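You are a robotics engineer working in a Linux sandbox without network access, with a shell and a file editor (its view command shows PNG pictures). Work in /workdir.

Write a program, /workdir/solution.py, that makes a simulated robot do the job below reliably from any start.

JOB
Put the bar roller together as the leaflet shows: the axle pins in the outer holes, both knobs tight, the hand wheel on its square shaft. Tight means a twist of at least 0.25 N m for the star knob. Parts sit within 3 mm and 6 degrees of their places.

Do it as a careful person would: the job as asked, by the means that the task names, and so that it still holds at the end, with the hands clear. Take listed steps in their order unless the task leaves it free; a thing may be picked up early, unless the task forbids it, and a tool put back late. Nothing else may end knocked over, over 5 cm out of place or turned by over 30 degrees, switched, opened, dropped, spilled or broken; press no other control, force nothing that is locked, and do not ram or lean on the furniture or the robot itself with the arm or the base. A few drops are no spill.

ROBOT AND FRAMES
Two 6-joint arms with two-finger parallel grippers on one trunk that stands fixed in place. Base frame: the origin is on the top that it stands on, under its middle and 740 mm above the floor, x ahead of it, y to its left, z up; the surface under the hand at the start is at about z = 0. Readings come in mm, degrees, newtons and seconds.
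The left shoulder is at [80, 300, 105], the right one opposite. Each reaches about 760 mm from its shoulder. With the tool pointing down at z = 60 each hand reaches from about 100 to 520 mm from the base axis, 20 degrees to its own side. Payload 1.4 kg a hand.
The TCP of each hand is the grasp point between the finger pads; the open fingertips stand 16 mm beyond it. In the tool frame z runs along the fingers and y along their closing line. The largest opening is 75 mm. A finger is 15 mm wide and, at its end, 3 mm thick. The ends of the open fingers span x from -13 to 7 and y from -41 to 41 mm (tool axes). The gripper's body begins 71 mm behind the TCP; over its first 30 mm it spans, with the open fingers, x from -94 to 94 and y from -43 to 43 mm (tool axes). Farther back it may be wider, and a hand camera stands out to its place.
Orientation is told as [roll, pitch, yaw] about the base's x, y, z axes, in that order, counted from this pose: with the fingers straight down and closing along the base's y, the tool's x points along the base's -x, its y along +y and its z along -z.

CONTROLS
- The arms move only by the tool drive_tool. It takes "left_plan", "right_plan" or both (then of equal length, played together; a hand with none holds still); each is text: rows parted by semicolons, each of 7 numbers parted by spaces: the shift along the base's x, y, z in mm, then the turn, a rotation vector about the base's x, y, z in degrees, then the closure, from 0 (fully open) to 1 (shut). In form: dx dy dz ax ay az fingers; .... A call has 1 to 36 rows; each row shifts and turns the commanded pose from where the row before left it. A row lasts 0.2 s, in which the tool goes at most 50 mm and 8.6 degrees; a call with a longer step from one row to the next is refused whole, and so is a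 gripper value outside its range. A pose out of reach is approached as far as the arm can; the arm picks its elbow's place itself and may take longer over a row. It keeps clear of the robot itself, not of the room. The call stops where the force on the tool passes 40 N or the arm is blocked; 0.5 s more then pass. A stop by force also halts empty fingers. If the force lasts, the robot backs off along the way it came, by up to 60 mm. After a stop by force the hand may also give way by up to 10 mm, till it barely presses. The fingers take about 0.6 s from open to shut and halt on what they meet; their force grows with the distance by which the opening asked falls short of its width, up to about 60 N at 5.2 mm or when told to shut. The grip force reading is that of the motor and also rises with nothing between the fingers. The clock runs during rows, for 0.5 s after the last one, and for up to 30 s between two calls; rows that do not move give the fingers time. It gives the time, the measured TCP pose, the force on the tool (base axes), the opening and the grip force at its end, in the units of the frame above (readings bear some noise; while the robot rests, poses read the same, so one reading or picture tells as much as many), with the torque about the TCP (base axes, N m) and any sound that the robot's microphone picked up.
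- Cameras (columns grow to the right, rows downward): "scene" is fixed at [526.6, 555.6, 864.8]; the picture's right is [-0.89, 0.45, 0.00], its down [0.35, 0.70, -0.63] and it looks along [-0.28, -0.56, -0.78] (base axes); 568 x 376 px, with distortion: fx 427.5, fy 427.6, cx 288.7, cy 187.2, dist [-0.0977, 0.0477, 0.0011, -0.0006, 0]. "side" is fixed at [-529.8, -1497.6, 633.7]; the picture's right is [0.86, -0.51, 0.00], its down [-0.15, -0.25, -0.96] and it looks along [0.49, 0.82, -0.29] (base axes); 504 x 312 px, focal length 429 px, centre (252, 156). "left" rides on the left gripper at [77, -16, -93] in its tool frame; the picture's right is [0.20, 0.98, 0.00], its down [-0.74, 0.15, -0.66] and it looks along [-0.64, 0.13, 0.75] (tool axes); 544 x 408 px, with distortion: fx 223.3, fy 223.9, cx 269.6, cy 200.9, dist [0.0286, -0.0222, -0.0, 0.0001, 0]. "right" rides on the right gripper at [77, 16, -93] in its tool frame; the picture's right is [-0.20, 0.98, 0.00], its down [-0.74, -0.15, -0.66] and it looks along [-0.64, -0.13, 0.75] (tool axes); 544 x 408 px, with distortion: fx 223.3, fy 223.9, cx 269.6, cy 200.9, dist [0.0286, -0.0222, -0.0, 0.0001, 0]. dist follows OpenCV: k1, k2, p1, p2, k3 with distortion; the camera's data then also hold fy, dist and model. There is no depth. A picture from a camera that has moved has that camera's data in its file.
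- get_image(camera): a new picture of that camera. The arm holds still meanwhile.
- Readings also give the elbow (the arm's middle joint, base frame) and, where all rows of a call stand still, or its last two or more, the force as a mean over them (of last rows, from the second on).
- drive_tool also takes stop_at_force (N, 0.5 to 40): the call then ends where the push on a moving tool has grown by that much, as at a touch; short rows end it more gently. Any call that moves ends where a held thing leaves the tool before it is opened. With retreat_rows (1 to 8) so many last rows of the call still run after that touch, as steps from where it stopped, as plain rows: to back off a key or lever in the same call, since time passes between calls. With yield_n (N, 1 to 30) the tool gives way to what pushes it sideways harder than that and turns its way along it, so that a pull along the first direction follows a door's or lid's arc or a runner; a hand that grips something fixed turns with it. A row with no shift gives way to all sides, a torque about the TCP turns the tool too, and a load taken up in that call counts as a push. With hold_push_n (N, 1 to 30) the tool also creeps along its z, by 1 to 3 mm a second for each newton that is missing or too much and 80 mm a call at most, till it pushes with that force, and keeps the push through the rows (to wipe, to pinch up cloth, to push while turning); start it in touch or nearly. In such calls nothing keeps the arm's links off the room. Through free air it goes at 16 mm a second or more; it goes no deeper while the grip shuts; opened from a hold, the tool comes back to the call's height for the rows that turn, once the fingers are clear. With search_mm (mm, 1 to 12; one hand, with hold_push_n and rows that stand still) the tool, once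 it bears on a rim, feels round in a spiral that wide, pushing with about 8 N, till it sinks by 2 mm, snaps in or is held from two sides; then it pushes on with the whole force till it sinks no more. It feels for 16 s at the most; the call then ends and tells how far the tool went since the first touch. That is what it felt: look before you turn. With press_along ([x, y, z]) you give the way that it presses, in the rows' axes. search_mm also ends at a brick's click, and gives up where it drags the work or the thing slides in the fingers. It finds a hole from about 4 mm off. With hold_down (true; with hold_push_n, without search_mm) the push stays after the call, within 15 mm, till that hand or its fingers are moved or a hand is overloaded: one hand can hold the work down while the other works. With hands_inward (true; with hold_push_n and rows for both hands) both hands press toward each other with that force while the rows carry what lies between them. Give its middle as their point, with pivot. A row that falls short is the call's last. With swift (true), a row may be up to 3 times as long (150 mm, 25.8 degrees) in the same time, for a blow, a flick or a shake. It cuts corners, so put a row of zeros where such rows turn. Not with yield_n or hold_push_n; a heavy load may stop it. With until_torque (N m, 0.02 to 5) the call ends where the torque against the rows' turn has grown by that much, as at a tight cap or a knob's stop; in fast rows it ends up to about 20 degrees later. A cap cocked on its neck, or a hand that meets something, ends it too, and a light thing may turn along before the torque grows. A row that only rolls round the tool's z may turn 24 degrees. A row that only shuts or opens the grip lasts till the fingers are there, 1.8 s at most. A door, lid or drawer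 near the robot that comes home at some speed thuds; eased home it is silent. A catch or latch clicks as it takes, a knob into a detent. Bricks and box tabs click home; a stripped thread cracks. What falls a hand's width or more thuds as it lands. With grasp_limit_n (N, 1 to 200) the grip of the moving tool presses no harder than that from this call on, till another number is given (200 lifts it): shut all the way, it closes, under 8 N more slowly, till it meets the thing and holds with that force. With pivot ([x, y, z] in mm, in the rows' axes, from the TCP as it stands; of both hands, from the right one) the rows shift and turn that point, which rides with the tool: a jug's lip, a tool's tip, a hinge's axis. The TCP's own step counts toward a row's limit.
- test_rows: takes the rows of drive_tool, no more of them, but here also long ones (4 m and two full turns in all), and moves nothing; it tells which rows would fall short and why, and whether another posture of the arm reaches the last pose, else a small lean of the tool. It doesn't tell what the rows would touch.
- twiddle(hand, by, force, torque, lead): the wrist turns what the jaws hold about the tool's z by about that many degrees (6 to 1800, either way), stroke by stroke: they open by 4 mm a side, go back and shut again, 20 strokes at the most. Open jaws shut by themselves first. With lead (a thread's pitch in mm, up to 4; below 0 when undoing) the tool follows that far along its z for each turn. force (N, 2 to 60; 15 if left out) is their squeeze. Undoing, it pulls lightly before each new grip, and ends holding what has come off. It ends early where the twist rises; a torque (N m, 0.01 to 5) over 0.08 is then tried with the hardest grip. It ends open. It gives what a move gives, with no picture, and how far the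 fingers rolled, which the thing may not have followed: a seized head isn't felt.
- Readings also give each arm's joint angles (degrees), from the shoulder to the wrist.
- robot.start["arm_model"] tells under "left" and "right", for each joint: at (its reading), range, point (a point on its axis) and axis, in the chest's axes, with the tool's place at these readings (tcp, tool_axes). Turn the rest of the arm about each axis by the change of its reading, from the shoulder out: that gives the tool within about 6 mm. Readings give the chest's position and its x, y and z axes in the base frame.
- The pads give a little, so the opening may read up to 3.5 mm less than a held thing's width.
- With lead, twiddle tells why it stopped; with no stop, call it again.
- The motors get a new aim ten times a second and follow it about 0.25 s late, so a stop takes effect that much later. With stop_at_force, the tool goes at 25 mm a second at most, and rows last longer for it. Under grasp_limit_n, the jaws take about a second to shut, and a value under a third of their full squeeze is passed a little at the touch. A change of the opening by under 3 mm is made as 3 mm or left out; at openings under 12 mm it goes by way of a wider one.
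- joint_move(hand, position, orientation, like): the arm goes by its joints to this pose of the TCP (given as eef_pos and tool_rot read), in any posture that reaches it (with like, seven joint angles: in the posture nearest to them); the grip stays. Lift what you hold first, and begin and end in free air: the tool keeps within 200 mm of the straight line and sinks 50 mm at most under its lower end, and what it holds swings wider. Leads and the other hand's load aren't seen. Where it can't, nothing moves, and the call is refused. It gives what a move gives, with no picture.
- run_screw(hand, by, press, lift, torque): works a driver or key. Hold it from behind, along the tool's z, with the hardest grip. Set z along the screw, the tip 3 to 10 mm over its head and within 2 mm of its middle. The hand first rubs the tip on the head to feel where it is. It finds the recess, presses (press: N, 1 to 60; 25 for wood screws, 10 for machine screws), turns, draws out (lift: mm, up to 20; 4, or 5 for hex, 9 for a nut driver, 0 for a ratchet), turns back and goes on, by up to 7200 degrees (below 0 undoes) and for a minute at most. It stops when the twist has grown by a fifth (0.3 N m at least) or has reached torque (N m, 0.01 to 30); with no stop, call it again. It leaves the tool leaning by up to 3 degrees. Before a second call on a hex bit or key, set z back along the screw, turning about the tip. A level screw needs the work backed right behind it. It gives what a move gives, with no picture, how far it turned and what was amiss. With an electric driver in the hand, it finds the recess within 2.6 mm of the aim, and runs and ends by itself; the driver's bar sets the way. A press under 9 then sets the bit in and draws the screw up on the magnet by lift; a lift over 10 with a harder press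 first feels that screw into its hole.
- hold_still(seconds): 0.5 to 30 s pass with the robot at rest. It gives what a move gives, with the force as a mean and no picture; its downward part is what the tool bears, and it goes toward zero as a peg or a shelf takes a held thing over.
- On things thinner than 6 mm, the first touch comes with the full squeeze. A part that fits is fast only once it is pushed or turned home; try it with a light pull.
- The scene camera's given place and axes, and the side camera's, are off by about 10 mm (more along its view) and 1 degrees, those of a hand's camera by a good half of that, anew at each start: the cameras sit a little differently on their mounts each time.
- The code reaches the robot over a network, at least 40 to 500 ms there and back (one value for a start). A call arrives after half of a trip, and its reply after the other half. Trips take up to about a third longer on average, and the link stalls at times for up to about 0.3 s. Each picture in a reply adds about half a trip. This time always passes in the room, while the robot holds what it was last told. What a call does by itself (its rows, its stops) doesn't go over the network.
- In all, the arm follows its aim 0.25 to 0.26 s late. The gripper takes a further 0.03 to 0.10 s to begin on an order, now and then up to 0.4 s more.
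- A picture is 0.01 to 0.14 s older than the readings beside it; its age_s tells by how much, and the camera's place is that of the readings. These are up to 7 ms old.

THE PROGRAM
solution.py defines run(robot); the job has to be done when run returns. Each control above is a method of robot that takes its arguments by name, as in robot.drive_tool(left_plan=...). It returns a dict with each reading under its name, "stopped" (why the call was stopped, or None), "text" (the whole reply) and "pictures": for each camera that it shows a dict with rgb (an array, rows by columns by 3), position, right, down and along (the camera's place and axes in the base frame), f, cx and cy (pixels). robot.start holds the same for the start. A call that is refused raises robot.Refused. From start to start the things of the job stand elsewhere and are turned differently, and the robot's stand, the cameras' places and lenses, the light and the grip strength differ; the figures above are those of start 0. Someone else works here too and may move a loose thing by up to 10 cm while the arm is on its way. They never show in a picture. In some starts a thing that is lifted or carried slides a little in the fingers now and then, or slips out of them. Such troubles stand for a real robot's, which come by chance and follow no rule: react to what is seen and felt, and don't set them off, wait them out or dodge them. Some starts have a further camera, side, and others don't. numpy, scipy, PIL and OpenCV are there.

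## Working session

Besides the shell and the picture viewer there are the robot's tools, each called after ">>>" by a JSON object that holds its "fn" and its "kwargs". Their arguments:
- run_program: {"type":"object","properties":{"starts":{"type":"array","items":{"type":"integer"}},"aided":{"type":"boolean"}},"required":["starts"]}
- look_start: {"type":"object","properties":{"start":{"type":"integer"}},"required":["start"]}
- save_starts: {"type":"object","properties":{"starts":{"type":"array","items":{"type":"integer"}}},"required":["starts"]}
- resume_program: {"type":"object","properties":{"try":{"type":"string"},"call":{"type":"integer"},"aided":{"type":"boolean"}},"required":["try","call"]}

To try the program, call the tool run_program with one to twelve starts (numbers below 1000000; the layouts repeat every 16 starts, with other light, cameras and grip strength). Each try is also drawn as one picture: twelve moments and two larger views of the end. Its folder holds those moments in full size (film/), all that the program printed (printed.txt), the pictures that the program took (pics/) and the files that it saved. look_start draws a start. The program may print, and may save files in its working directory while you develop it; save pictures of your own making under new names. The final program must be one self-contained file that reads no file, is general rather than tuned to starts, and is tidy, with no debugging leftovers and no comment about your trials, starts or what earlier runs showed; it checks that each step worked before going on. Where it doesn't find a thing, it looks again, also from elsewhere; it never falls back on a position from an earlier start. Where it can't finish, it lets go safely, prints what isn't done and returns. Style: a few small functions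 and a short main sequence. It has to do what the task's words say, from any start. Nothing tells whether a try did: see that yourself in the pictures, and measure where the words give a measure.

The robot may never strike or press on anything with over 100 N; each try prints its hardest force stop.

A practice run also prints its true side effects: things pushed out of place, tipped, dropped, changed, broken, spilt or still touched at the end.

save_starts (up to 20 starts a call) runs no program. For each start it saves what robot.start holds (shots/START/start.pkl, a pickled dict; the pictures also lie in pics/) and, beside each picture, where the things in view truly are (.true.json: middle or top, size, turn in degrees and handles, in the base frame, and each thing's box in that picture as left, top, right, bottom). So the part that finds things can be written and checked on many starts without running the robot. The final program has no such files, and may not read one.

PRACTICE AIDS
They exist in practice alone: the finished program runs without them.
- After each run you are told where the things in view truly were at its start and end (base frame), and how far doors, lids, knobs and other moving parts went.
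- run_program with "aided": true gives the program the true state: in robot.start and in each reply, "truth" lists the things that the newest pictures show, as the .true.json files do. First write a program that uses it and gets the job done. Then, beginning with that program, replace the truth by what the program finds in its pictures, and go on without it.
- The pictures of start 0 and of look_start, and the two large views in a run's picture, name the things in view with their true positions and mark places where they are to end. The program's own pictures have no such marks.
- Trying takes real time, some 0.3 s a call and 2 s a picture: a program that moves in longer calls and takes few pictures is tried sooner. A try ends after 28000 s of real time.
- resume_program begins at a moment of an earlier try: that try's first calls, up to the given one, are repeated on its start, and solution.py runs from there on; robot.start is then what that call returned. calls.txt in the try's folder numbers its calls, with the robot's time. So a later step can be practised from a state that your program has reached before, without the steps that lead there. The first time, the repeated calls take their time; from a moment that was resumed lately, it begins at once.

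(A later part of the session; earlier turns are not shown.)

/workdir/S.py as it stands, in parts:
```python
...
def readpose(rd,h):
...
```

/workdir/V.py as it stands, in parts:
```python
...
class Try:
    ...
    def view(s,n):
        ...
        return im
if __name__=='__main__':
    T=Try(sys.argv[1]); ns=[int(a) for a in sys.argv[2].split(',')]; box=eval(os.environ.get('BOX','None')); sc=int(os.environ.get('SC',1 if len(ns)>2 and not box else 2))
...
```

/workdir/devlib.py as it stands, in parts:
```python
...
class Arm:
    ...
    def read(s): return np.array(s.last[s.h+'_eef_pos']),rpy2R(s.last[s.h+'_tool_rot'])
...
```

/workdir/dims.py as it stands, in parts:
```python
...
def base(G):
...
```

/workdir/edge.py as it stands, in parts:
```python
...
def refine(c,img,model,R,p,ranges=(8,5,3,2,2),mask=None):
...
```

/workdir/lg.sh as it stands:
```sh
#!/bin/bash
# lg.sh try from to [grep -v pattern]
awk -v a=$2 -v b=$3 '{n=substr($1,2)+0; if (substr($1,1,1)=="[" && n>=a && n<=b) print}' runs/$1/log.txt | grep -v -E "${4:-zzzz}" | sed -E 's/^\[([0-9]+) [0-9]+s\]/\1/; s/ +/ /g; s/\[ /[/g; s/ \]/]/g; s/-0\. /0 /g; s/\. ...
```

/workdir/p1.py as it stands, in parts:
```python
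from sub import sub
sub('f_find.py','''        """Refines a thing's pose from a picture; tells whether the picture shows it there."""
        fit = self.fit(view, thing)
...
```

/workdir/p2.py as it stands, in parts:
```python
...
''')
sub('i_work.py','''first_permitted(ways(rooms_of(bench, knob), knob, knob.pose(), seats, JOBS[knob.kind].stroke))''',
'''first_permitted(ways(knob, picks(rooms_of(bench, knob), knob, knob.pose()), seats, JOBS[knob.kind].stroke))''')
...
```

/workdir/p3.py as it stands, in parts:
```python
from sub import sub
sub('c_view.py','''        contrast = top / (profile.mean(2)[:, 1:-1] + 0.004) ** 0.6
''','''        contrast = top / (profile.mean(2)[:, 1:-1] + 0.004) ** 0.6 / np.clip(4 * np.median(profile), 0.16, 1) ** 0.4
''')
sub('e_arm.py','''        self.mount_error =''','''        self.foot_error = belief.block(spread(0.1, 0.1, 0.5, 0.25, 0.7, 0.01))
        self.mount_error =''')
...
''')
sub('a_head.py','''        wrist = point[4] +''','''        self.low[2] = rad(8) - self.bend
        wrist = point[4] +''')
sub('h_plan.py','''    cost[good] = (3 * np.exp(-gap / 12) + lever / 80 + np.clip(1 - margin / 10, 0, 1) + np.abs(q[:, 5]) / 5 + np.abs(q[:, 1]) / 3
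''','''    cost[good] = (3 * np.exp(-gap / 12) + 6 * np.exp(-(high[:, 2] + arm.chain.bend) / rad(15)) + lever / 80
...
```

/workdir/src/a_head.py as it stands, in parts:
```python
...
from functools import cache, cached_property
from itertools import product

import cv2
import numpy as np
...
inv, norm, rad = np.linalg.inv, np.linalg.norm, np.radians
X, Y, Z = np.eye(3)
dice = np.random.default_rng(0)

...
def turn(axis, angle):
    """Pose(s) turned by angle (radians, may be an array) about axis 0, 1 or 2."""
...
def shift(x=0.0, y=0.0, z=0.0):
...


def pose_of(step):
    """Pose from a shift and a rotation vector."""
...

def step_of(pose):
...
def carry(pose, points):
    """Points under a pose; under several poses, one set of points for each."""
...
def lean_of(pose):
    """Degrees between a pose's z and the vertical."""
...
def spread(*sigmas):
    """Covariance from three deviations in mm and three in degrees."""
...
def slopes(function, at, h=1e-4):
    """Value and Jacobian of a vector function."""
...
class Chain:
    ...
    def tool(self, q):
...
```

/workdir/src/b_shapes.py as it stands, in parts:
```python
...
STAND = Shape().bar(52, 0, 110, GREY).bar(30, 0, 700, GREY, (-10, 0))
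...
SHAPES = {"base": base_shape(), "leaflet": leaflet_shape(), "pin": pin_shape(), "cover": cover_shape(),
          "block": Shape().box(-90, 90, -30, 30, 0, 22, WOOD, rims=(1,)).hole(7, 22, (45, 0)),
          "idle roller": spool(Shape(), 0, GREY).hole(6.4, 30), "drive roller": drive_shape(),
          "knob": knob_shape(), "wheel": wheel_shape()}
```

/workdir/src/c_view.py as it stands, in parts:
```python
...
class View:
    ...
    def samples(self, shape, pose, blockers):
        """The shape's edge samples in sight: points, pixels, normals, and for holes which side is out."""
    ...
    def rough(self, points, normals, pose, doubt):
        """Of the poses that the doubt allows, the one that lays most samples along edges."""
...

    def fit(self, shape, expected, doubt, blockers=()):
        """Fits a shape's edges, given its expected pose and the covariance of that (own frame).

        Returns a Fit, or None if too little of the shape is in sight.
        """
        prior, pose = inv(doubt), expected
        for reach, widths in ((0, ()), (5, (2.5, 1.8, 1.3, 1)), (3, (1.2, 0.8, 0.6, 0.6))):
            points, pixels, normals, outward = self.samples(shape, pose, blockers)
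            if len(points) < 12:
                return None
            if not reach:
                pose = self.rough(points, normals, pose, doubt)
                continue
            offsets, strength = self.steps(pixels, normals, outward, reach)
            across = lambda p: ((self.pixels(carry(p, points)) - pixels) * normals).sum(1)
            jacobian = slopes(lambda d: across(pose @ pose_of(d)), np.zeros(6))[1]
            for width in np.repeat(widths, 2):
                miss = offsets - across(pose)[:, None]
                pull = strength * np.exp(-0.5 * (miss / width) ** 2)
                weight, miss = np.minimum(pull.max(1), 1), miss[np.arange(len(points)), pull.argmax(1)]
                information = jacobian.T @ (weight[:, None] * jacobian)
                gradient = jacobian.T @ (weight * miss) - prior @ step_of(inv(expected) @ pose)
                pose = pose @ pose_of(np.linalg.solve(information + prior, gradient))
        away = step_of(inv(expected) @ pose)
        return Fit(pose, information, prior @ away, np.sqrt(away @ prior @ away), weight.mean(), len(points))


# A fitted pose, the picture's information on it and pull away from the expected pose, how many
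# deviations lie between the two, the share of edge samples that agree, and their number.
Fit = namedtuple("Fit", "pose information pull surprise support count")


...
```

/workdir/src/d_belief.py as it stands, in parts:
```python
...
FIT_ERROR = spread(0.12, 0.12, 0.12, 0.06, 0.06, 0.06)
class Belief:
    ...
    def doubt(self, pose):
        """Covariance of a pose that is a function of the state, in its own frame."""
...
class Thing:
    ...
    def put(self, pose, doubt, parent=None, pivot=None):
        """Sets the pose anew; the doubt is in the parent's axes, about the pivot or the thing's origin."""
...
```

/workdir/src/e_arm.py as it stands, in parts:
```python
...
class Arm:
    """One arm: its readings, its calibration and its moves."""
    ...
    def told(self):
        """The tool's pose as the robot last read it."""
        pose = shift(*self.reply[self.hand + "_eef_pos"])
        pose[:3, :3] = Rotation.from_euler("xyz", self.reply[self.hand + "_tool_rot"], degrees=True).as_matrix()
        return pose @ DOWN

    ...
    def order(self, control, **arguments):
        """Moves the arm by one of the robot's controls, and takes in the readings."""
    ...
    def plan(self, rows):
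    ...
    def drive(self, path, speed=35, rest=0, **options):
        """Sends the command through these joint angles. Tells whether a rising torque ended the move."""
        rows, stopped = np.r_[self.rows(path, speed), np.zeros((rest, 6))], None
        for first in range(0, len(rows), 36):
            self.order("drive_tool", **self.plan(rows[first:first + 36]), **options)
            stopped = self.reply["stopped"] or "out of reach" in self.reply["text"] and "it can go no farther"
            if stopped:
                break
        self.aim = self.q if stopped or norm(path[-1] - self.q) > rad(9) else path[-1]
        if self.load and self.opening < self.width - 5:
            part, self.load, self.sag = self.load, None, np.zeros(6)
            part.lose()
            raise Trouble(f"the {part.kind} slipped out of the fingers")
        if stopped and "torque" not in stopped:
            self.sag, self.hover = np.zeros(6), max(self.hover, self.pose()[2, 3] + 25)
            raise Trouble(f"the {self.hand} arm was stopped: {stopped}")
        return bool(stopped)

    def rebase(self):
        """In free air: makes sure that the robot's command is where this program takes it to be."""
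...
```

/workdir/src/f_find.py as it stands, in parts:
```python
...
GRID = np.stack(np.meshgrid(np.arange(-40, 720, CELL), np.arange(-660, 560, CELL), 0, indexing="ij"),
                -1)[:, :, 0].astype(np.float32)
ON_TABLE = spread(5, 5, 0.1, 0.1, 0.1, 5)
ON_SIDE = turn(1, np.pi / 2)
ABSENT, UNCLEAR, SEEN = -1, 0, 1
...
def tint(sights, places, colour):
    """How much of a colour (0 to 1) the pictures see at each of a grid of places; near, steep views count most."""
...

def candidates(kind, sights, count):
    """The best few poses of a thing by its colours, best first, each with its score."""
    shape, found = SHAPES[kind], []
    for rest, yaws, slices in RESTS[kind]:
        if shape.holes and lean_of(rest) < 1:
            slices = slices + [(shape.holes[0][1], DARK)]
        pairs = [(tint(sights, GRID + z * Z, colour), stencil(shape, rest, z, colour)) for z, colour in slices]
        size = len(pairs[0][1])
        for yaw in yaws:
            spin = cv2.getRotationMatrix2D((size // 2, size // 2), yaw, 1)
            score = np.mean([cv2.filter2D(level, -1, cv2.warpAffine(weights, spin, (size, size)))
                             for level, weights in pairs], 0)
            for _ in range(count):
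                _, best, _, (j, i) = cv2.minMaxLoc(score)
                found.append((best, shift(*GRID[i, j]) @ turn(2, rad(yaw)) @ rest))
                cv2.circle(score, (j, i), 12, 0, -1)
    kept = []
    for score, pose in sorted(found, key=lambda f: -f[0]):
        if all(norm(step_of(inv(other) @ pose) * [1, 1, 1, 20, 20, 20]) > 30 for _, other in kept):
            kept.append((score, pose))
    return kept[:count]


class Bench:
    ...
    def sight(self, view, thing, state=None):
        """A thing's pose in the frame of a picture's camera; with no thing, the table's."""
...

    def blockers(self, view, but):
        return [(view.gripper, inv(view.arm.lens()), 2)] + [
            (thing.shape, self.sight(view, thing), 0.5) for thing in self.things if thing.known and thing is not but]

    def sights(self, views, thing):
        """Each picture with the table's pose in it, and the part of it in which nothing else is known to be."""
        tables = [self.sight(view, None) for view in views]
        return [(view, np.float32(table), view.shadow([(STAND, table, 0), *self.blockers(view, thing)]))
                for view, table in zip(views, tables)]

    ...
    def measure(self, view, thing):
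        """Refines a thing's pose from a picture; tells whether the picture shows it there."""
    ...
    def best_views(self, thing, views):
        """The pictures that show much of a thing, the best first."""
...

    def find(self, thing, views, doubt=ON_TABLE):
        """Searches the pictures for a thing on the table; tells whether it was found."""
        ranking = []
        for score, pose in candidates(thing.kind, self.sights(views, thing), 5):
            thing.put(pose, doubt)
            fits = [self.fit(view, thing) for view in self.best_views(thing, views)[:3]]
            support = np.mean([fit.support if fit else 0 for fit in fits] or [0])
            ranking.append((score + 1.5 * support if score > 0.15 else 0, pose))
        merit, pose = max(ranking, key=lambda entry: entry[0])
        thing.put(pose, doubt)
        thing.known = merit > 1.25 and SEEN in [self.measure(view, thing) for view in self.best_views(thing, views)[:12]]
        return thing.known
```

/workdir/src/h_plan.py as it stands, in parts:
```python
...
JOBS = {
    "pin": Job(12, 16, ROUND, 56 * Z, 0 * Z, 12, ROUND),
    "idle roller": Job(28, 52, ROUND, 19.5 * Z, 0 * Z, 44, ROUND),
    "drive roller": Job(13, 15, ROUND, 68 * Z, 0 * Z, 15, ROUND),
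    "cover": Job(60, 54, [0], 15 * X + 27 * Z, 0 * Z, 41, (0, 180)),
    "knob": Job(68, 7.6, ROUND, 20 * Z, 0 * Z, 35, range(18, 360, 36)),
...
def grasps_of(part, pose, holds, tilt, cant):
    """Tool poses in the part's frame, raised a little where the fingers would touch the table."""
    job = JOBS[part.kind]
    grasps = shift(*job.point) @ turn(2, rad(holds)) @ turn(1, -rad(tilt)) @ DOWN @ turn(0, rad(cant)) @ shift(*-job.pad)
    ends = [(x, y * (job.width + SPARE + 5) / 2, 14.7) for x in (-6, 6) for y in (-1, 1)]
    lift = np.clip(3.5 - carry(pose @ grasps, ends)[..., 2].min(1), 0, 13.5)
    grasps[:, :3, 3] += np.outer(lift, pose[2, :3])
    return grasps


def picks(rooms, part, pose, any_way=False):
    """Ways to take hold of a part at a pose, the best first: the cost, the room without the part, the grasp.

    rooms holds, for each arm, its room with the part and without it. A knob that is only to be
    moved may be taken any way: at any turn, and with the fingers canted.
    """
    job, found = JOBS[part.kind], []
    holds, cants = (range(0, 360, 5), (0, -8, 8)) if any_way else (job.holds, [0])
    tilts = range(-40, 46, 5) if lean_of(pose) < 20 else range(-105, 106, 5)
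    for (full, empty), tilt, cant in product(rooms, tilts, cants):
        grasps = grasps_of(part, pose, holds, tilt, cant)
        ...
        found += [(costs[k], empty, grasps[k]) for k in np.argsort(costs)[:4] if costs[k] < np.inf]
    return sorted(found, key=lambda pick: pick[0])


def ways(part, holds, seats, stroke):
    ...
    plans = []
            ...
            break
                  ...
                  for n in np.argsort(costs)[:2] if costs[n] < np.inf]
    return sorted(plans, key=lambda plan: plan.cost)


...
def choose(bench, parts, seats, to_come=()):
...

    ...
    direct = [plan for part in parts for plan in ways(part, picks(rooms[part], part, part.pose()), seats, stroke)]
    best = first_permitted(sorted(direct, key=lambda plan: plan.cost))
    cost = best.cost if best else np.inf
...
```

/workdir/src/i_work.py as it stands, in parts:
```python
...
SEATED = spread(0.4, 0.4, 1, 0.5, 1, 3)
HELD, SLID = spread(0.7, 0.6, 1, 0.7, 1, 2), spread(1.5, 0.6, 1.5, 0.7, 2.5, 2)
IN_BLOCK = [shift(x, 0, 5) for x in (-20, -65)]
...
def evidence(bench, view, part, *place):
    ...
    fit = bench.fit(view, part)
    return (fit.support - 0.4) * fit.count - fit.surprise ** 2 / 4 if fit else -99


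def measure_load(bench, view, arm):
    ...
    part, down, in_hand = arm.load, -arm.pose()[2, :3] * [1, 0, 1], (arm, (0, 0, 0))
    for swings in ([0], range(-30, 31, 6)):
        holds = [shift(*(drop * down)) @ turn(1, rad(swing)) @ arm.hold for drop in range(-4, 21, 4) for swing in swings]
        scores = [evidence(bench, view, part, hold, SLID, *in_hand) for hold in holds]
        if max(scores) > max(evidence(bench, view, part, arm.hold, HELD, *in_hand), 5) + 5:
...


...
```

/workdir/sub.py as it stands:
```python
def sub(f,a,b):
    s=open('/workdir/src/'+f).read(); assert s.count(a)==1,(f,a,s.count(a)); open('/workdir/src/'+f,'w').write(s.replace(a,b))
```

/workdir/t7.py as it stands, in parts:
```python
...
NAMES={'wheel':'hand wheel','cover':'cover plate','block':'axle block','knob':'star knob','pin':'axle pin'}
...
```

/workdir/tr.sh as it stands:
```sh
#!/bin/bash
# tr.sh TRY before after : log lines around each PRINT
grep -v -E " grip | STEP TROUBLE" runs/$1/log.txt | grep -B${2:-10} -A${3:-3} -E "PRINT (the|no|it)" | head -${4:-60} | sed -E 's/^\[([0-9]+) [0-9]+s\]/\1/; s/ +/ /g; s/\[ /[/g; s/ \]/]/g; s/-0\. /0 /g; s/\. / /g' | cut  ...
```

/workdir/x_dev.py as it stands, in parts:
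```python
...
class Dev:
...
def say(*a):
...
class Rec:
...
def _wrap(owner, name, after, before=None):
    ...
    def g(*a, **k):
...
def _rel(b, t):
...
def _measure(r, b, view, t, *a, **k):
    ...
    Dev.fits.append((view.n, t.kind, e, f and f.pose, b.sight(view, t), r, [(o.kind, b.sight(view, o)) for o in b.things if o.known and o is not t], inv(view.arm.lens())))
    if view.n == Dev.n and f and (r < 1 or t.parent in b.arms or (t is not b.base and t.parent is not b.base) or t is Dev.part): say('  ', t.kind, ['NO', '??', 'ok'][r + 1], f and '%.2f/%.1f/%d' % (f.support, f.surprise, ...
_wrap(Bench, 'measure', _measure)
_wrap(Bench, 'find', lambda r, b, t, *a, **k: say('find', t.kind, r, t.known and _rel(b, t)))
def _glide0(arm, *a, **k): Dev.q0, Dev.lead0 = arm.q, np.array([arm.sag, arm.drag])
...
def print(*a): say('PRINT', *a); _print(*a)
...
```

```bash
cd /workdir && cat > t52.py <<'EOF'
import re,glob,sys,numpy as np
pat=re.compile(r'\[(\d+) \d+s\]\s+(.+?) (ok|NO|\?\?) ([\d.]+)/([\d.]+)/(\d+) H\[(.*?)\] B\[(.*?)\] TRUE (-?\d+) (-?\d+) z(-?\d+) t(\d+)')
num=lambda s:np.array(s.split(),float)
for d in sorted(sum((glob.glob(f'runs/{a}_start*') for a in sys.argv[1:]),[])):
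    last=None
    try: L=open(d+'/log.txt').read().split('\n')
    except: continue
    for l in L:
        if 'STEP' in l or ' plan ' in l or (' grip ' in l): last=None
        m=pat.match(l)
        if not m: continue
        H,B=num(m[7]),num(m[8]); t=int(m[12]); t=min(t,180-t)
        from scipy.spatial.transform import Rotation as R
        lean=np.degrees(np.arccos(R.from_rotvec(B[3:],degrees=True).as_matrix()[2,2]))
        cur=(int(m[1]),m[2],H,B[2]-int(m[11]),lean,t,m[4],m[6])
        if last and lean<45:
            dp=np.linalg.norm(H[:3]-last[2][:3]); dr=np.degrees((R.from_rotvec(H[3:],degrees=True)*R.from_rotvec(last[2][3:],degrees=True).inv()).magnitude())
            if dp>3.5 or (dr>4 and m[2] in('cover','wheel')): print(d[5:],cur[0],cur[1],'jump',(H[:3]-last[2][:3]).round(1),'%.0f°'%dr,'zerr %.1f->%.1f'%(last[3],cur[3]),'lean/true %.0f/%d -> %.0f/%d'%(last[4],last[5],lean,t),'sup',last[6],last[7],'->',m[4],m[6])
        last=cur
EOF
python3 t52.py 023 027 028 029 030
```

```text
023_start0 119 pin jump [ 4.6 -0.4 -1.3] 4° zerr 0.1->-0.5 lean/true 0/0 -> 4/0 sup 0.90 59 -> 0.84 61
023_start0 122 pin jump [-4.2  1.1  2.8] 3° zerr -0.5->-0.7 lean/true 4/0 -> 3/4 sup 0.84 61 -> 0.96 52
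023_start10 491 knob jump [-2.3 -0.3  2.8] 4° zerr 5.3->4.2 lean/true 1/2 -> 4/3 sup 0.75 81 -> 0.86 79
023_start11 113 pin jump [ 3.8 -1.  -1.1] 4° zerr 0.2->0.1 lean/true 0/0 -> 4/0 sup 0.97 60 -> 0.84 63
023_start11 123 pin jump [-4.   1.2  2. ] 3° zerr 0.1->-0.5 lean/true 4/0 -> 3/4 sup 0.84 63 -> 0.96 53
023_start2 73 pin jump [ 4.3 -0.8 -1.1] 3° zerr -0.2->0.2 lean/true 0/0 -> 3/0 sup 0.78 56 -> 0.72 60
023_start2 78 pin jump [-4.5  0.   0.9] 3° zerr 0.2->-0.1 lean/true 3/0 -> 4/4 sup 0.72 60 -> 0.78 53
023_start2 134 pin jump [ 4.5 -1.4 -1.2] 4° zerr -0.1->-0.3 lean/true 1/1 -> 4/1 sup 0.94 58 -> 0.69 64
023_start2 140 pin jump [-4.4  1.6  1.2] 4° zerr -0.3->-0.1 lean/true 4/1 -> 4/4 sup 0.69 64 -> 0.92 51
023_start2 366 cover jump [ 2.8 -1.1  2.7] 5° zerr 3.5->7.5 lean/true 1/1 -> 6/6 sup 0.86 303 -> 0.85 305
023_start4 311 idle roller jump [ 1.1 -0.4  3.6] 3° zerr 3.6->2.7 lean/true 2/2 -> 3/4 sup 0.63 134 -> 0.72 135
023_start9 457 cover jump [-0.9  0.  -0.2] 5° zerr 1.6->11.4 lean/true 1/1 -> 5/4 sup 0.91 296 -> 0.91 310
027_start20 368 cover jump [-3.3 -0.5  4.5] 1° zerr 7.8->3.0 lean/true 2/2 -> 1/0 sup 0.94 284 -> 0.94 281
027_start28 171 idle roller jump [ 8.2  0.2 20.1] 0° zerr 0.2->1.4 lean/true 0/0 -> 1/1 sup 0.59 137 -> 0.64 166
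027_start28 342 drive roller jump [0.7 1.  4.1] 1° zerr 1.6->0.9 lean/true 1/1 -> 0/1 sup 0.75 196 -> 0.71 205
028_start21 113 pin jump [ 3.7 -1.  -1.3] 3° zerr 0.1->0.6 lean/true 0/0 -> 3/0 sup 0.99 55 -> 0.86 57
028_start21 116 pin jump [-3.6  1.2  1.4] 3° zerr 0.6->1.2 lean/true 3/0 -> 4/4 sup 0.86 57 -> 0.98 50
028_start21 146 idle roller jump [1.8 0.1 3.4] 0° zerr 1.2->1.3 lean/true 1/1 -> 2/2 sup 0.85 150 -> 0.82 149
028_start25 98 pin jump [ 1.9  0.2 16.7] 1° zerr 0.0->0.1 lean/true 0/0 -> 0/0 sup 0.91 24 -> 0.90 66
028_start25 126 pin jump [-3.6 -0.6  0.5] 1° zerr 0.0->0.0 lean/true 0/0 -> 1/0 sup 0.64 50 -> 0.63 38
028_start25 287 drive roller jump [ 7.9  0.  30.9] 3° zerr 34.3->2.5 lean/true 1/1 -> 1/1 sup 0.22 195 -> 0.77 237
028_start25 481 knob jump [4.1 0.5 0. ] 4° zerr -0.7->4.3 lean/true 1/1 -> 4/1 sup 0.72 75 -> 0.72 78
028_start25 651 knob jump [ 3.3  0.5 -4.7] 5° zerr 0.5->2.1 lean/true 1/0 -> 4/0 sup 0.86 77 -> 0.75 76
028_start28 390 drive roller jump [1.3 0.  5.3] 1° zerr 0.2->0.6 lean/true 0/0 -> 1/1 sup 0.78 196 -> 0.77 207
028_start29 125 pin jump [ 5.1  1.3 -2.6] 4° zerr -0.7->-1.3 lean/true 1/2 -> 4/3 sup 0.63 63 -> 0.65 69
028_start29 133 pin jump [-6.7 -1.7  3.9] 5° zerr -1.3->-0.8 lean/true 4/3 -> 5/6 sup 0.65 69 -> 0.84 48
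029_start31 216 pin jump [ 4.2  0.8 -1.9] 4° zerr -0.2->0.5 lean/true 0/0 -> 4/0 sup 0.75 55 -> 0.85 59
029_start31 228 pin jump [-8.  -1.1  4. ] 6° zerr 0.7->-0.2 lean/true 2/4 -> 6/6 sup 0.58 62 -> 0.76 45
030_start21 108 pin jump [-2.5  2.5  7.7] 3° zerr 0.6->-6.4 lean/true 0/0 -> 2/0 sup 0.62 26 -> 0.74 60
030_start21 112 pin jump [ 2.4 -0.6 -6.1] 4° zerr -6.8->-0.9 lean/true 1/2 -> 4/3 sup 0.85 59 -> 0.96 57
030_start32 116 pin jump [-6.   1.8 15. ] 9° zerr 0.8->-11.3 lean/true 1/1 -> 8/1 sup 0.71 60 -> 0.90 68
030_start32 195 pin jump [-1.8  2.8 -2.2] 3° zerr 5.5->1.9 lean/true 88/89 -> 3/3 sup 0.57 40 -> 0.84 42
030_start32 393 drive roller jump [ 9.   0.6 14.9] 1° zerr 0.1->0.5 lean/true 0/0 -> 1/1 sup 0.81 185 -> 0.82 245
030_start38 90 pin jump [-3.1  2.1  0.3] 3° zerr 0.1->-0.3 lean/true 2/0 -> 3/3 sup 0.85 57 -> 0.92 49
030_start42 108 pin jump [ 2.8  0.2 12.7] 0° zerr 0.2->0.5 lean/true 0/0 -> 0/0 sup 0.88 25 -> 0.93 67/workdir/t52.py:14: RuntimeWarning: invalid value encountered in arccos
  lean=np.degrees(np.arccos(R.from_rotvec(B[3:],degrees=True).as_matrix()[2,2]))
```

```bash
cd /workdir && python3 t52.py 023 027 028 029 030 2>/dev/null > v/jumps.txt; cat > t53.py <<'EOF'
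from V import *
import re
def case(T,n):
    F=[f for f in T.fits if f[0]==n and f[1] in JOBS]; f=F[-1]; v=T.view(n); kind=f[1]
    prev=[g for g in T.fits if g[0]<n and g[1]==kind][-1]
    lens=inv(f[7]); 
    # hold = expected pose of the previous look, in the tool frame (posterior if it was a jump)
    hold=inv(prev[7])@prev[2]
    if norm(step_of(inv(hold)@inv(prev[7])@prev[4])[:3])>3: hold=inv(prev[7])@prev[4]
    rd=[c[3] for c in T.calls if c[0]<n and v.hand+'_tool_rot' in c[3]][-1]; tool=readpose(rd,v.hand)
    bl=[(v.gripper,f[7],2)]+[(SHAPES[k],p,.5) for k,p in f[6]]
    return v,kind,f[7],hold,-tool[2,:3]*[1,0,1],bl,lens@f[4]
def fit(v,kind,back,hold,D,bl):
    J=slopes(lambda d: step_of(inv(hold)@pose_of(d)@hold),np.zeros(6))[1]
    f=v.fit(SHAPES[kind],back@hold,J@D@J.T+FIT_ERROR+spread(.2,.2,.2,.1,.1,.1),bl)
    return f,((f.support-.4)*f.count-f.surprise**2/4 if f else -99)
def load(c,S1,margin=5,pen=0):
    v,kind,back,hold,down,bl,_=c
    f0,e0=fit(v,kind,back,hold,HELD,bl)
    r=[fit(v,kind,back,shift(*(d*down))@hold,S1(down),bl) for d in range(-4,21,4)]
    f1,e1=max(r,key=lambda x:x[1]); f=f1 if e1>max(e0,5)+margin else f0
    p=inv(back)@f.pose
    return '%s%s %.0f° %.2f (%.0f,%.0f)'%('S' if f is f1 else 'H',(p-hold)[:3,3].round(),np.degrees(norm(step_of(p@inv(hold))[3:5])),f.support,e0,e1)
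def along(down,s,sw):
    D=spread(0.7,0.6,0.7,0.7,sw,2); D[:3,:3]+=s*s*np.outer(down,down); return D
if __name__=='__main__':
  Ts={}
  for l in open('v/jumps.txt').read().split('\n')[int(sys.argv[1])::2]:
    if not l: continue
    d,n=l.split()[:2]; Ts={d:Ts.get(d) or Try(d)}; c=case(Ts[d],int(n))
    print(d,n,c[1][:5],re.search('zerr.*sup',l)[0][5:-4].replace('lean/true',''),'|',load(c,lambda d:SLID),'|',load(c,lambda d:along(d,2,1)),flush=True)
EOF
(python3 t53.py 0 > o1 2>&1 &) ; python3 t53.py 1 > o2 2>&1; sleep 8; sort o1 o2 | sed -E 's/ +/ /g; s/\[ /[/g; s/-0\./0/g; s/\. / /g; s/\.\]/]/g'
```

```text
023_start0 119 pin 0.1->05 0/0 -> 4/0 | S[5 -1 -1] 5° 0.85 (20,26) | H[0 0 0] 0° 0.95 (32,32)
023_start0 122 pin 05->07 4/0 -> 3/4 | H[2 0 -1] 2° 0.74 (18,20) | H[2 0 -1] 2° 0.74 (18,18)
023_start10 491 knob 5.3->4.2 1/2 -> 4/3 | H[0 0 0] 0° 0.81 (33,37) | H[0 0 0] 0° 0.81 (33,33)
023_start11 113 pin 0.2->0.1 0/0 -> 4/0 | H[4 0 -2] 3° 0.80 (22,27) | H[0 0 0] 0° 0.96 (33,33)
023_start11 123 pin 0.1->05 4/0 -> 3/4 | S[-5 1 2] 3° 0.96 (19,27) | H[2 -1 -1] 2° 0.76 (19,19)
023_start2 134 pin 01->03 1/1 -> 4/1 | S[0 0 2] 1° 0.87 (15,23) | H[0 0 1] 0° 0.89 (28,29)
023_start2 140 pin 03->01 4/1 -> 4/4 | S[-4 1 2] 3° 0.95 (4,26) | S[-4 1 2] 3° 0.91 (5,23)
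023_start2 366 cover 3.5->7.5 1/1 -> 6/6 | S[1 1 2] 4° 0.86 (132,138) | H[1 1 2] 4° 0.86 (132,134)
023_start2 73 pin 02->0.2 0/0 -> 3/0 | H[4 -1 -1] 3° 0.79 (21,24) | H[4 -1 -1] 3° 0.79 (21,21)
023_start2 78 pin 0.2->01 3/0 -> 4/4 | S[-5 1 2] 2° 0.79 (2,19) | S[-4 1 1] 3° 0.75 (3,16)
023_start4 311 idle 3.6->2.7 2/2 -> 3/4 | H[-2 1 1] 3° 0.78 (48,51) | H[-2 1 1] 3° 0.77 (48,48)
023_start9 457 cover 1.6->11.4 1/1 -> 5/4 | H[-1 0 0] 5° 0.93 (159,164) | H[-1 0 0] 5° 0.93 (159,160)
027_start20 368 cover 7.8->3.0 2/2 -> 1/0 | S[-3 0 4] 1° 0.95 (145,153) | H[-3 0 4] 1° 0.95 (145,149)
027_start28 171 idle 0.2->1.4 0/0 -> 1/1 | S[9 0 19] 0° 0.76 (-35,58) | S[9 -1 19] 0° 0.74 (-35,47)
027_start28 342 drive 1.6->0.9 1/1 -> 0/1 | H[-1 -1 2] 1° 0.73 (67,69) | H[-1 -1 2] 1° 0.73 (66,70)
028_start21 113 pin 0.1->0.6 0/0 -> 3/0 | H[0 0 0] 0° 0.96 (31,26) | H[0 0 0] 0° 0.96 (31,31)
028_start21 116 pin 0.6->1.2 3/0 -> 4/4 | H[2 -1 -1] 2° 0.74 (17,20) | H[2 -1 -1] 2° 0.74 (17,17)
028_start21 146 idle 1.2->1.3 1/1 -> 2/2 | H[1 0 3] 0° 0.82 (61,63) | H[1 0 3] 0° 0.82 (61,63)
028_start25 126 pin 0.0->0.0 0/0 -> 1/0 | H[-1 0 -1] 0° 0.52 (4,10) | H[0 0 0] 0° 0.60 (9,7)
028_start25 287 drive 34.3->2.5 1/1 -> 1/1 | H[4 0 -1] 3° 0.22 (-38,1) | S[10 0 31] 3° 0.54 (-37,22)
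028_start25 481 knob 07->4.3 1/1 -> 4/1 | H[0 0 2] 1° 0.81 (30,25) | S[0 0 3] 1° 0.82 (19,31)
028_start25 651 knob 0.5->2.1 1/0 -> 4/0 | S[2 0 -3] 4° 0.68 (15,21) | H[0 0 -1] 2° 0.60 (15,15)
028_start25 98 pin 0.0->0.1 0/0 -> 0/0 | S[2 0 16] 1° 0.90 (8,33) | S[2 0 16] 1° 0.89 (8,32)
028_start28 390 drive 0.2->0.6 0/0 -> 1/1 | S[1 -1 5] 1° 0.77 (65,76) | S[1 -1 6] 1° 0.77 (66,75)
028_start29 125 pin 07->-1.3 1/2 -> 4/3 | H[-1 0 1] 1° 0.78 (24,19) | H[-1 0 1] 1° 0.79 (24,24)
028_start29 133 pin -1.3->08 4/3 -> 5/6 | S[-5 -1 3] 4° 0.84 (10,18) | H[2 0 0] 2° 0.63 (13,14)
029_start31 216 pin 02->0.5 0/0 -> 4/0 | S[5 0 -1] 4° 0.84 (19,25) | H[1 0 0] 0° 0.76 (19,20)
029_start31 228 pin 0.7->02 2/4 -> 6/6 | S[-7 0 3] 4° 0.79 (1,14) | H[0 0 0] 0° 0.40 (0,7)
030_start21 108 pin 0.6->-6.4 0/0 -> 2/0 | H[0 0 0] 0° 0.69 (16,21) | H[0 0 0] 0° 0.70 (16,17)
030_start21 112 pin -6.8->09 1/2 -> 4/3 | H[-1 -1 0] 1° 0.85 (25,30) | H[-1 -1 0] 1° 0.84 (25,29)
030_start32 116 pin 0.8->-11.3 1/1 -> 8/1 | S[-6 1 15] 9° 0.90 (22,30) | H[0 0 0] 0° 0.76 (22,22)
030_start32 195 pin 5.5->1.9 88/89 -> 3/3 | H[-1 2 -1] 1° 0.82 (16,18) | H[-1 2 -1] 1° 0.82 (16,17)
030_start32 393 drive 0.1->0.5 0/0 -> 1/1 | S[9 0 15] 0° 0.81 (-36,95) | S[9 1 16] 1° 0.72 (-38,62)
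030_start38 90 pin 0.1->03 2/0 -> 3/3 | H[2 -1 0] 2° 0.81 (20,24) | H[2 -1 0] 2° 0.81 (20,20)
030_start42 108 pin 0.2->0.5 0/0 -> 0/0 | S[3 0 12] 0° 0.93 (17,36) | S[3 0 13] 0° 0.93 (16,35)
```

```bash
cd /workdir && python3 - <<'EOF'
from sub import sub
sub('c_view.py','''    def fit(self, shape, expected, doubt, blockers=()):
        """Fits a shape's edges, given its expected pose and the covariance of that (own frame).

        Returns a Fit, or None if too little of the shape is in sight.
        """
        prior, pose = inv(doubt), expected
        for reach, widths in ((0, ()), (5, (2.5, 1.8, 1.3, 1)), (3, (1.2, 0.8, 0.6, 0.6))):
            points, pixels, normals, outward = self.samples(shape, pose, blockers)
            if len(points) < 12:
                return None
            if not reach:
                pose = self.rough(points, normals, pose, doubt)
                continue
            offsets, strength''','''    def refine(self, shape, pose, expected, prior, blockers):
        """Draws a shape's edge samples onto the nearest steps in colour, starting from a pose."""
        for reach, widths in ((5, (2.5, 1.8, 1.3, 1)), (3, (1.2, 0.8, 0.6, 0.6))):
            points, pixels, normals, outward = self.samples(shape, pose, blockers)
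            if len(points) < 12:
                return None
            offsets, strength''')
sub('c_view.py','''        return Fit(pose, information, prior @ away, np.sqrt(away @ prior @ away), weight.mean(), len(points))


# A fitted pose, the picture's information on it and pull away from the expected pose, how many
# deviations lie between the two, the share of edge samples that agree, and their number.
Fit = namedtuple("Fit", "pose information pull surprise support count")
''','''        surprise = np.sqrt(away @ prior @ away)
        return Fit(pose, information, prior @ away, surprise, weight.mean(), (weight - 0.4).sum() - surprise ** 2 / 4)

    def fit(self, shape, expected, doubt, blockers=()):
        """Fits a shape's edges, given its expected pose and the covariance of that (own frame).

        Returns a Fit, or None if too little of the shape is in sight.
        """
        points, _, normals, _ = self.samples(shape, expected, blockers)
        starts = (expected, self.rough(points, normals, expected, doubt)) if len(points) > 11 else ()
        fits = [self.refine(shape, pose, expected, inv(doubt), blockers) for pose in starts]
        return max(filter(None, fits), key=lambda fit: fit.evidence, default=None)


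# A fitted pose, the picture's information on it and pull away from the expected pose, how many deviations
# lie between the two, the share of edge samples that agree, and how much the picture speaks for the pose.
Fit = namedtuple("Fit", "pose information pull surprise support evidence")
''')
sub('i_work.py','return (fit.support - 0.4) * fit.count - fit.surprise ** 2 / 4 if fit else -99','return fit.evidence if fit else -99')
EOF
sed -i 's/return f,((f.support-.4)\*f.count-f.surprise\*\*2\/4 if f else -99)/return f,(f.evidence if f else -99)/; s/range(-4,21,4)/range(-4,33,4)/; s/load(c,lambda d:SLID),/load(c,lambda d:spread(1.5,.6,1.5,.7,1,2)),/' t53.py; sed -i "s|(f.support, f.surprise, f.count)|(f.support, f.surprise, f.evidence)|" x_dev.py
(python3 t53.py 0 > o1 2>&1 &) ; time python3 t53.py 1 > o2 2>&1; sleep 8; sort o1 o2 | sed -E 's/ +/ /g; s/\[ /[/g; s/-0\./0/g; s/\. / /g; s/\.\]/]/g'
```

```text
023_start0 119 pin 0.1->05 0/0 -> 4/0 | H[0 0 0] 0° 0.95 (32,32) | H[0 0 0] 0° 0.95 (32,32)
023_start0 122 pin 05->07 4/0 -> 3/4 | S[-3 0 -2] 1° 0.83 (18,23) | S[-3 0 -3] 1° 0.82 (18,23)
023_start10 491 knob 5.3->4.2 1/2 -> 4/3 | H[0 0 0] 0° 0.81 (33,33) | H[0 0 0] 0° 0.81 (33,32)
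023_start11 113 pin 0.2->0.1 0/0 -> 4/0 | H[0 0 0] 0° 0.96 (33,33) | H[0 0 0] 0° 0.96 (33,33)
023_start11 123 pin 0.1->05 4/0 -> 3/4 | S[-3 0 -2] 0° 0.87 (19,27) | S[-3 0 -2] 1° 0.86 (19,26)
023_start2 134 pin 01->03 1/1 -> 4/1 | H[0 0 1] 0° 0.89 (29,29) | H[0 0 1] 0° 0.89 (29,29)
023_start2 140 pin 03->01 4/1 -> 4/4 | H[-4 1 2] 3° 0.86 (23,26) | H[-4 1 2] 3° 0.86 (23,24)
023_start2 366 cover 3.5->7.5 1/1 -> 6/6 | H[1 1 2] 4° 0.86 (132,135) | H[1 1 2] 4° 0.86 (132,134)
023_start2 73 pin 02->0.2 0/0 -> 3/0 | H[-1 0 0] 0° 0.80 (23,23) | H[-1 0 0] 0° 0.80 (23,23)
023_start2 78 pin 0.2->01 3/0 -> 4/4 | S[-4 1 2] 2° 0.77 (11,18) | H[-1 0 0] 1° 0.60 (11,16)
023_start4 311 idle 3.6->2.7 2/2 -> 3/4 | H[-2 1 1] 3° 0.78 (48,48) | H[-2 1 1] 3° 0.78 (48,48)
023_start9 457 cover 1.6->11.4 1/1 -> 5/4 | H[-1 0 0] 5° 0.93 (160,160) | H[-1 0 0] 5° 0.93 (160,160)
027_start20 368 cover 7.8->3.0 2/2 -> 1/0 | S[-3 0 4] 1° 0.95 (145,153) | H[-3 0 4] 1° 0.95 (145,149)
027_start28 171 idle 0.2->1.4 0/0 -> 1/1 | S[9 0 19] 0° 0.76 (-36,58) | S[9 -1 20] 0° 0.73 (-37,47)
027_start28 342 drive 1.6->0.9 1/1 -> 0/1 | H[-1 -1 3] 1° 0.74 (68,70) | H[-1 -1 3] 1° 0.74 (68,70)
028_start21 113 pin 0.1->0.6 0/0 -> 3/0 | H[0 0 0] 0° 0.96 (31,30) | H[0 0 0] 0° 0.96 (31,31)
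028_start21 116 pin 0.6->1.2 3/0 -> 4/4 | S[-4 1 3] 2° 0.96 (17,23) | H[2 -1 -1] 2° 0.74 (17,22)
028_start21 146 idle 1.2->1.3 1/1 -> 2/2 | H[1 0 3] 0° 0.82 (60,63) | H[1 0 3] 0° 0.82 (61,63)
028_start25 126 pin 0.0->0.0 0/0 -> 1/0 | H[-1 0 0] 0° 0.62 (10,10) | H[-1 0 0] 0° 0.62 (10,9)
028_start25 287 drive 34.3->2.5 1/1 -> 1/1 | S[8 0 33] 0° 0.79 (-36,90) | S[8 0 33] 1° 0.77 (-38,81)
028_start25 481 knob 07->4.3 1/1 -> 4/1 | S[0 0 3] 1° 0.83 (19,33) | S[0 0 2] 1° 0.83 (19,33)
028_start25 651 knob 0.5->2.1 1/0 -> 4/0 | H[0 0 -1] 2° 0.59 (14,15) | H[0 0 -1] 2° 0.59 (14,15)
028_start25 98 pin 0.0->0.1 0/0 -> 0/0 | S[2 0 16] 1° 0.90 (9,32) | S[2 0 16] 1° 0.90 (9,32)
028_start28 390 drive 0.2->0.6 0/0 -> 1/1 | S[1 -1 5] 1° 0.77 (66,76) | S[1 -1 6] 1° 0.77 (65,75)
028_start29 125 pin 07->-1.3 1/2 -> 4/3 | H[-1 0 1] 1° 0.78 (24,24) | H[-1 0 1] 1° 0.78 (25,24)
028_start29 133 pin -1.3->08 4/3 -> 5/6 | S[-3 -1 -1] 1° 0.72 (12,19) | S[-2 0 -2] 1° 0.71 (12,19)
029_start31 216 pin 02->0.5 0/0 -> 4/0 | H[1 0 0] 0° 0.76 (20,22) | H[1 0 0] 0° 0.76 (19,20)
029_start31 228 pin 0.7->02 2/4 -> 6/6 | H[-1 0 0] 1° 0.54 (7,10) | H[-1 0 0] 1° 0.54 (7,9)
030_start21 108 pin 0.6->-6.4 0/0 -> 2/0 | H[0 0 0] 0° 0.71 (18,20) | H[0 0 0] 0° 0.71 (18,18)
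030_start21 112 pin -6.8->09 1/2 -> 4/3 | H[-1 -1 0] 1° 0.85 (26,29) | H[-1 -1 1] 2° 0.86 (26,28)
030_start32 116 pin 0.8->-11.3 1/1 -> 8/1 | H[0 0 0] 0° 0.77 (22,23) | H[0 0 0] 0° 0.76 (22,22)
030_start32 195 pin 5.5->1.9 88/89 -> 3/3 | H[-1 2 -1] 1° 0.81 (16,18) | H[-1 2 -1] 1° 0.81 (16,17)
030_start32 393 drive 0.1->0.5 0/0 -> 1/1 | S[9 0 15] 0° 0.81 (-36,95) | S[9 1 16] 0° 0.74 (-36,63)
030_start38 90 pin 0.1->03 2/0 -> 3/3 | H[2 -1 0] 2° 0.81 (20,24) | H[2 -1 0] 2° 0.81 (20,20)
030_start42 108 pin 0.2->0.5 0/0 -> 0/0 | S[3 0 12] 0° 0.93 (16,35) | S[3 0 13] 0° 0.93 (17,35)
real	0m22.148s
user	0m21.834s
sys	0m0.142s
```

```bash
cd /workdir && python3 - <<'EOF'
from sub import sub
sub('i_work.py','spread(1.5, 0.6, 1.5, 0.7, 2.5, 2)','spread(1.5, 0.6, 1.5, 0.7, 1, 2)')
sub('i_work.py','''    for swings in ([0], range(-30, 31, 6)):
        holds = [shift(*(drop * down)) @ turn(1, rad(swing)) @ arm.hold for drop in range(-4, 21, 4) for swing in swings]
''','''    for drops, swings in ((range(-4, 33, 4), [0]), (range(-4, 21, 4), range(-28, 29, 4))):
        holds = [shift(*(drop * down)) @ turn(1, rad(swing)) @ arm.hold for drop in drops for swing in swings]
''')
EOF
./tr.sh 030_start21 6 6 20; grep -A16 "slipped" runs/030_start21/log.txt | grep -v travel | cut -c1-150 | head -8; ./lg.sh 028_start25 280 300 " grip |glide .* L$" | cut -c1-150; ./lg.sh 030_start32 390 396 " grip |glide .* L$" | cut -c1-150
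```

```text
148 glide [0.6 -1.7 0.8] [0.1 -0.2 -0.2] F [-0.2, 0.2, -2.8] L
149 glide [0.4 0.6 1.1] [0.1 -0.3 0.2] F [2.4, -5.9, -0.2] L
151 idle roller ok 0.86/0.5/144 H[1.9 0.1 19.5 -4.1 9.5 -44.8] B[-151.5 59.7 0.6 0.2 -0.1 -2.1] TRUE 164 79 z0 t0 y91
152 glide [-1.2 2.5 -5.5] [-0.3 1 0.1] F [-0.7, -0.3, -6.7] L
153 idle roller ok 0.87/0.9/134 H[1.5 -0.1 19.5 -4 9.2 -44.8] B[-152.7 62.3 33.4 1 0.3 -2.1] TRUE 163 82 z32 t1 y89
154 !! drive_tool ['stopped in row 5 (left hand): the held thing left the tool; the commanded pose is now the measured one']
154 PRINT the idle roller slipped out of the fingers
156 travel left [0 -30 110 80 90 0.] [227 304.6 196.]
158 travel right [0 -30 110 80 90 0.] [243.7 -294.2 202.6]
197 find idle roller True [237.4 54.9 0 0 0 -0.]
200 plan idle roller left 2.5 tilt 10 
201 travel left [75.2 -17 132.7 55.3 91.6 12.5] [108.6 118.4 61.7]
202 idle roller ok 0.81/0.6/172 [108.5 119.3 0 0 0 -0.] TRUE 98 119 z0 t0 y-164
[154 205s] PRINT the idle roller slipped out of the fingers
[154 205s] STEP TROUBLE
[197 263s] find idle roller True [237.4  54.9   0.    0.    0.   -0. ]
[198 273s] grip left 60 -> 59.6 0.0
[200 273s] plan idle roller left 2.5 tilt 10 
[200 273s] grip left 60 -> 59.6 0.0
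[202 276s]    idle roller ok 0.81/0.6/172 [108.5 119.3   0.    0.    0.   -0. ] TRUE 98 119 z0 t0 y-164
[203 276s]    idle roller ok 0.83/0.5/172 [108.4 119.4   0.    0.    0.   -0. ] TRUE 98 119 z0 t0 y-164
285 drive roller ok 0.77/1.0/194 H[11.2 0.5 64.9 -4.4 9.2 -46.] B[48.3 156.5 0.4 0.3 -0.2 23.5] TRUE 364 -24 z0 t0 y-70
287 pin ?? 0.35/0.6/40 B[-0.1 -66 12.2 -0.1 0 -105.2] TRUE 316 -246 z12 t0 y-105
287 drive roller NO 0.22/3.3/195 H[10.8 0.2 64.8 -4 9.3 -45.] B[45.5 153.9 54.3 -0.6 0.8 22.8] TRUE 359 -25 z20 t1 y-62
287 drive roller ok 0.77/8.6/237 H[18.7 0.2 95.7 -3.7 8.1 -47.7] B[42.7 154.4 22.5 -1.3 -0.1 25.5] TRUE 359 -25 z20 t1 y-62
288 travel right [19.1 14.1 82.7 73.3 88.4 13.2] [366.3 -194.2 145.7]
289 drive roller ok 0.75/2.1/233 H[18.9 -0.1 96.8 -4 8.6 -50.2] B[47.8 -2.5 47.3 -0.4 1.3 62.5] TRUE 365 -182 z45 t2 y-26
296 drive roller ok 0.72/2.0/233 H[19.1 -0.1 96.8 -4 8.5 -50.2] B[51.4 0.1 37.4 0.1 0 60.1] TRUE 368 -180 z36 t1 y-28
391 drive roller ok 0.81/1.4/185 H[11.6 0.2 66.9 6.8 8.1 75.2] B[-114.3 61 0.1 0 -0.3 -8.] TRUE 201 -19 z0 t0 y80
393 drive roller ok 0.82/5.7/245 H[20.6 0.8 81.8 6.2 8.1 74.5] B[-119.5 52.8 35.5 -0.5 0.5 -7.4] TRUE 197 -26 z35 t1 y82
394 travel right [35.3 27.4 65.5 77.7 86.5 -8.9] [366.9 -74.3 139.3]
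395 drive roller ok 0.73/1.3/244 H[20.6 0.1 81.5 6.1 7.7 72.7] B[48 -1.9 55.1 -0.7 -0.1 -28.4] TRUE 364 -81 z55 t1 y59
```

```bash
cd /workdir && python3 - <<'EOF'
from sub import sub
sub('f_find.py','''ON_TABLE = spread(5, 5, 0.1, 0.1, 0.1, 5)
''','''ON_TABLE, ASKEW = spread(5, 5, 0.1, 0.1, 0.1, 5), spread(5, 5, 6, 8, 8, 5)
LEVELS = (10, 26, 45, 68)
''')
sub('f_find.py','''def candidates(kind, sights, count):
    """The best few poses of a thing by its colours, best first, each with its score."""
''','''def candidates(kind, sights, level, count=5):
    """The best few poses of a thing that rests at a level, by its colours: best first, each with its score."""
''')
sub('f_find.py','tint(sights, GRID + z * Z, colour)','tint(sights, GRID + (level + z) * Z, colour)')
sub('f_find.py','''cv2.filter2D(level, -1, cv2.warpAffine(weights, spin, (size, size)))
                             for level, weights in pairs], 0)''','''cv2.filter2D(chart, -1, cv2.warpAffine(weights, spin, (size, size)))
                             for chart, weights in pairs], 0)''')
sub('f_find.py','shift(*GRID[i, j]) @','shift(*GRID[i, j, :2], level) @')
sub('f_find.py','''    def blockers(self, view, but):
        return [(view.gripper, inv(view.arm.lens()), 2)] + [
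            (thing.shape, self.sight(view, thing), 0.5) for thing in self.things if thing.known and thing is not but]

    def sights(self, views, thing):
''','''    def blockers(self, view, *but):
        return [(view.gripper, inv(view.arm.lens()), 2)] + [
            (thing.shape, self.sight(view, thing), 0.5) for thing in self.things if thing.known and thing not in but]

    def sights(self, views, *but):
''')
sub('f_find.py','(STAND, table, 0), *self.blockers(view, thing)]','(STAND, table, 0), *self.blockers(view, *but)]')
s=open('src/f_find.py').read(); s=s[:s.index('    def find(self')]+'''    def search(self, thing, views, level, doubt):
        """The likeliest pose of a thing that rests at a level, by colours and edges: its merit, the pose, the doubt."""
        beneath, ranking = [t for t in self.things if level and t.kind in ("base", "block", "cover")], []
        for score, pose in candidates(thing.kind, self.sights(views, thing, *beneath), level):
            thing.put(pose, doubt)
            fits = [self.fit(view, thing) for view in self.best_views(thing, views)[:3]]
            support = np.mean([fit.support if fit else 0 for fit in fits] or [0])
            ranking.append((score + 1.5 * support - 0.15 * bool(level) if score > 0.15 else 0, pose, doubt))
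        return max(ranking, key=first)

    def find(self, thing, views, doubt=ON_TABLE):
        """Searches the pictures for a thing on the table or, failing that, on another; tells whether it was found."""
        best = self.search(thing, views, 0, doubt)
        if best[0] < 1.5 and thing.kind in JOBS:
            best = max(best, *(self.search(thing, views, level, ASKEW) for level in LEVELS), key=first)
        thing.put(*best[1:])
        views = self.best_views(thing, views)[:12] if best[0] > 1.25 else []
        thing.known = SEEN in [self.measure(view, thing) for view in views]
        return thing.known
'''
open('src/f_find.py','w').write(s)
sub('a_head.py','from itertools import product\n','from itertools import product\nfrom operator import itemgetter\n')
sub('a_head.py','X, Y, Z = np.eye(3)\n','first = itemgetter(0)\nX, Y, Z = np.eye(3)\n')
sub('e_arm.py','''        for first in range(0, len(rows), 36):
            self.order("drive_tool", **self.plan(rows[first:first + 36]), **options)''','''        for start in range(0, len(rows), 36):
            self.order("drive_tool", **self.plan(rows[start:start + 36]), **options)''')
sub('f_find.py','sorted(found, key=lambda f: -f[0])','sorted(found, key=first, reverse=True)')
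sub('h_plan.py','sorted(found, key=lambda pick: pick[0])','sorted(found, key=first)')
sub('h_plan.py','sorted(plans, key=lambda plan: plan.cost)','sorted(plans, key=first)')
sub('h_plan.py','sorted(direct, key=lambda plan: plan.cost)','sorted(direct, key=first)')
sub('h_plan.py','''raised a little where the fingers would touch the table."""''','''raised a little where the fingers would touch what it rests on."""''')
sub('h_plan.py','''    lift = np.clip(3.5 - carry(''','''    lift = np.clip(carry(pose, part.shape.skin)[:, 2].min() + 3.5 - carry(''')
EOF
grep -n "first" src/*.py | grep -v "key=first\|first_perm\|best first\|handiest" 
cat > x_chaos.py <<'EOF'
# ---- practice only: lets each part fall once, somewhere on its way
class Chaos: done = set(); left = None; rng = None
_pick0 = pick
def pick(b, plan):
    if Chaos.rng is None: Chaos.rng = np.random.default_rng(int(abs(b.base.pose()[0, 3]) * 1000))
    _pick0(b, plan)
    if plan.stroke and id(plan.part) not in Chaos.done and Chaos.rng.random() < CHANCE:
        Chaos.done.add(id(plan.part)); far = norm((plan.seat - plan.part.pose())[:2, 3])
        Chaos.left = far * Chaos.rng.uniform(*WHERE)
_order0 = Arm.order
def _order(arm, control, **kw):
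    key = arm.hand + '_plan'
    if Chaos.left is None or not arm.load or key not in kw: return _order0(arm, control, **kw)
    rows = np.array([r.split() for r in kw[key].split(';')], float); gone = np.cumsum(norm(rows[:, :2], axis=1))
    if gone[-1] < Chaos.left:
        Chaos.left -= gone[-1]; return _order0(arm, control, **kw)
    k = min(int(np.argmax(gone >= Chaos.left)), 30); Chaos.left = None
    rows = np.r_[rows[:k + 2], np.zeros((2, 7))]; rows[k:, 6] = 1 - (arm.width + 10) / 75
    text = lambda rows: ';'.join(' '.join('%.4f' % v for v in r) for r in rows)
    _order0(arm, control, **{key: text(rows)}); say('CHAOS', arm.load.kind, (inv(Dev.bench.base.pose()) @ arm.load.pose())[:3, 3])
    _order0(arm, control, **{key: '0 0 0 0 0 0 1'}); arm.aim = arm.q; arm.rebase(); arm.reply = dict(arm.reply, stopped='the held thing left the tool')
Arm.order = _order
CHANCE, WHERE = 0.7, (0.3, 0.9)
EOF
python3 - <<'EOF'
s=open('/workdir/x_dev.py').read()
s=s.replace("""_wrap(Bench, 'find', lambda r, b, t, *a, **k: say('find', t.kind, r, t.known and _rel(b, t)))""","""_wrap(Bench, 'find', lambda r, b, t, *a, **k: say('find', t.kind, r, t.known and _rel(b, t), _all(t) if b.surveys > 1 else ''))
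_wrap(Bench, 'search', lambda r, b, t, v, level, d: b.surveys > 1 and say('  search', t.kind, level, '%.2f' % r[0], r[1][:3, 3], round(lean_of(r[1]))))
def _all(t):
    T = {(*x['centre'][:2], x['foot_top_z'][0], x['tilt']) for c in Dev.calls[-40:] for x in c[3].get('truth') or [] if x['name'] == NAMES.get(t.kind, t.kind)}
    return 'TRUE ' + ' | '.join('%d %d z%d t%d' % x for x in sorted(T)[:4])""")
open('/workdir/x_dev.py','w').write(s)
EOF
python3 t7.py 3 && python3 build.py x_dev.py x_chaos.py
```

```text
src/a_head.py:21:first = itemgetter(0)
src/h_plan.py:5:# How high on the base a part belongs, how far above that it first meets anything, the turns it may have there,
src/h_plan.py:116:    """Plans to take one of the parts to one of the seats or, if that is awkward, to a better spot first.
3 ba le(0,5,1) wh(9,3,1) co(9,3,1) bl(2,0,1) dr(4,-1,-1) kn(6,-1,1) kn(3,2,0) id(5,-0,-0) id(2,2,-0) [ 0.12 -0.78] [-0.2  -0.15] 43s
```

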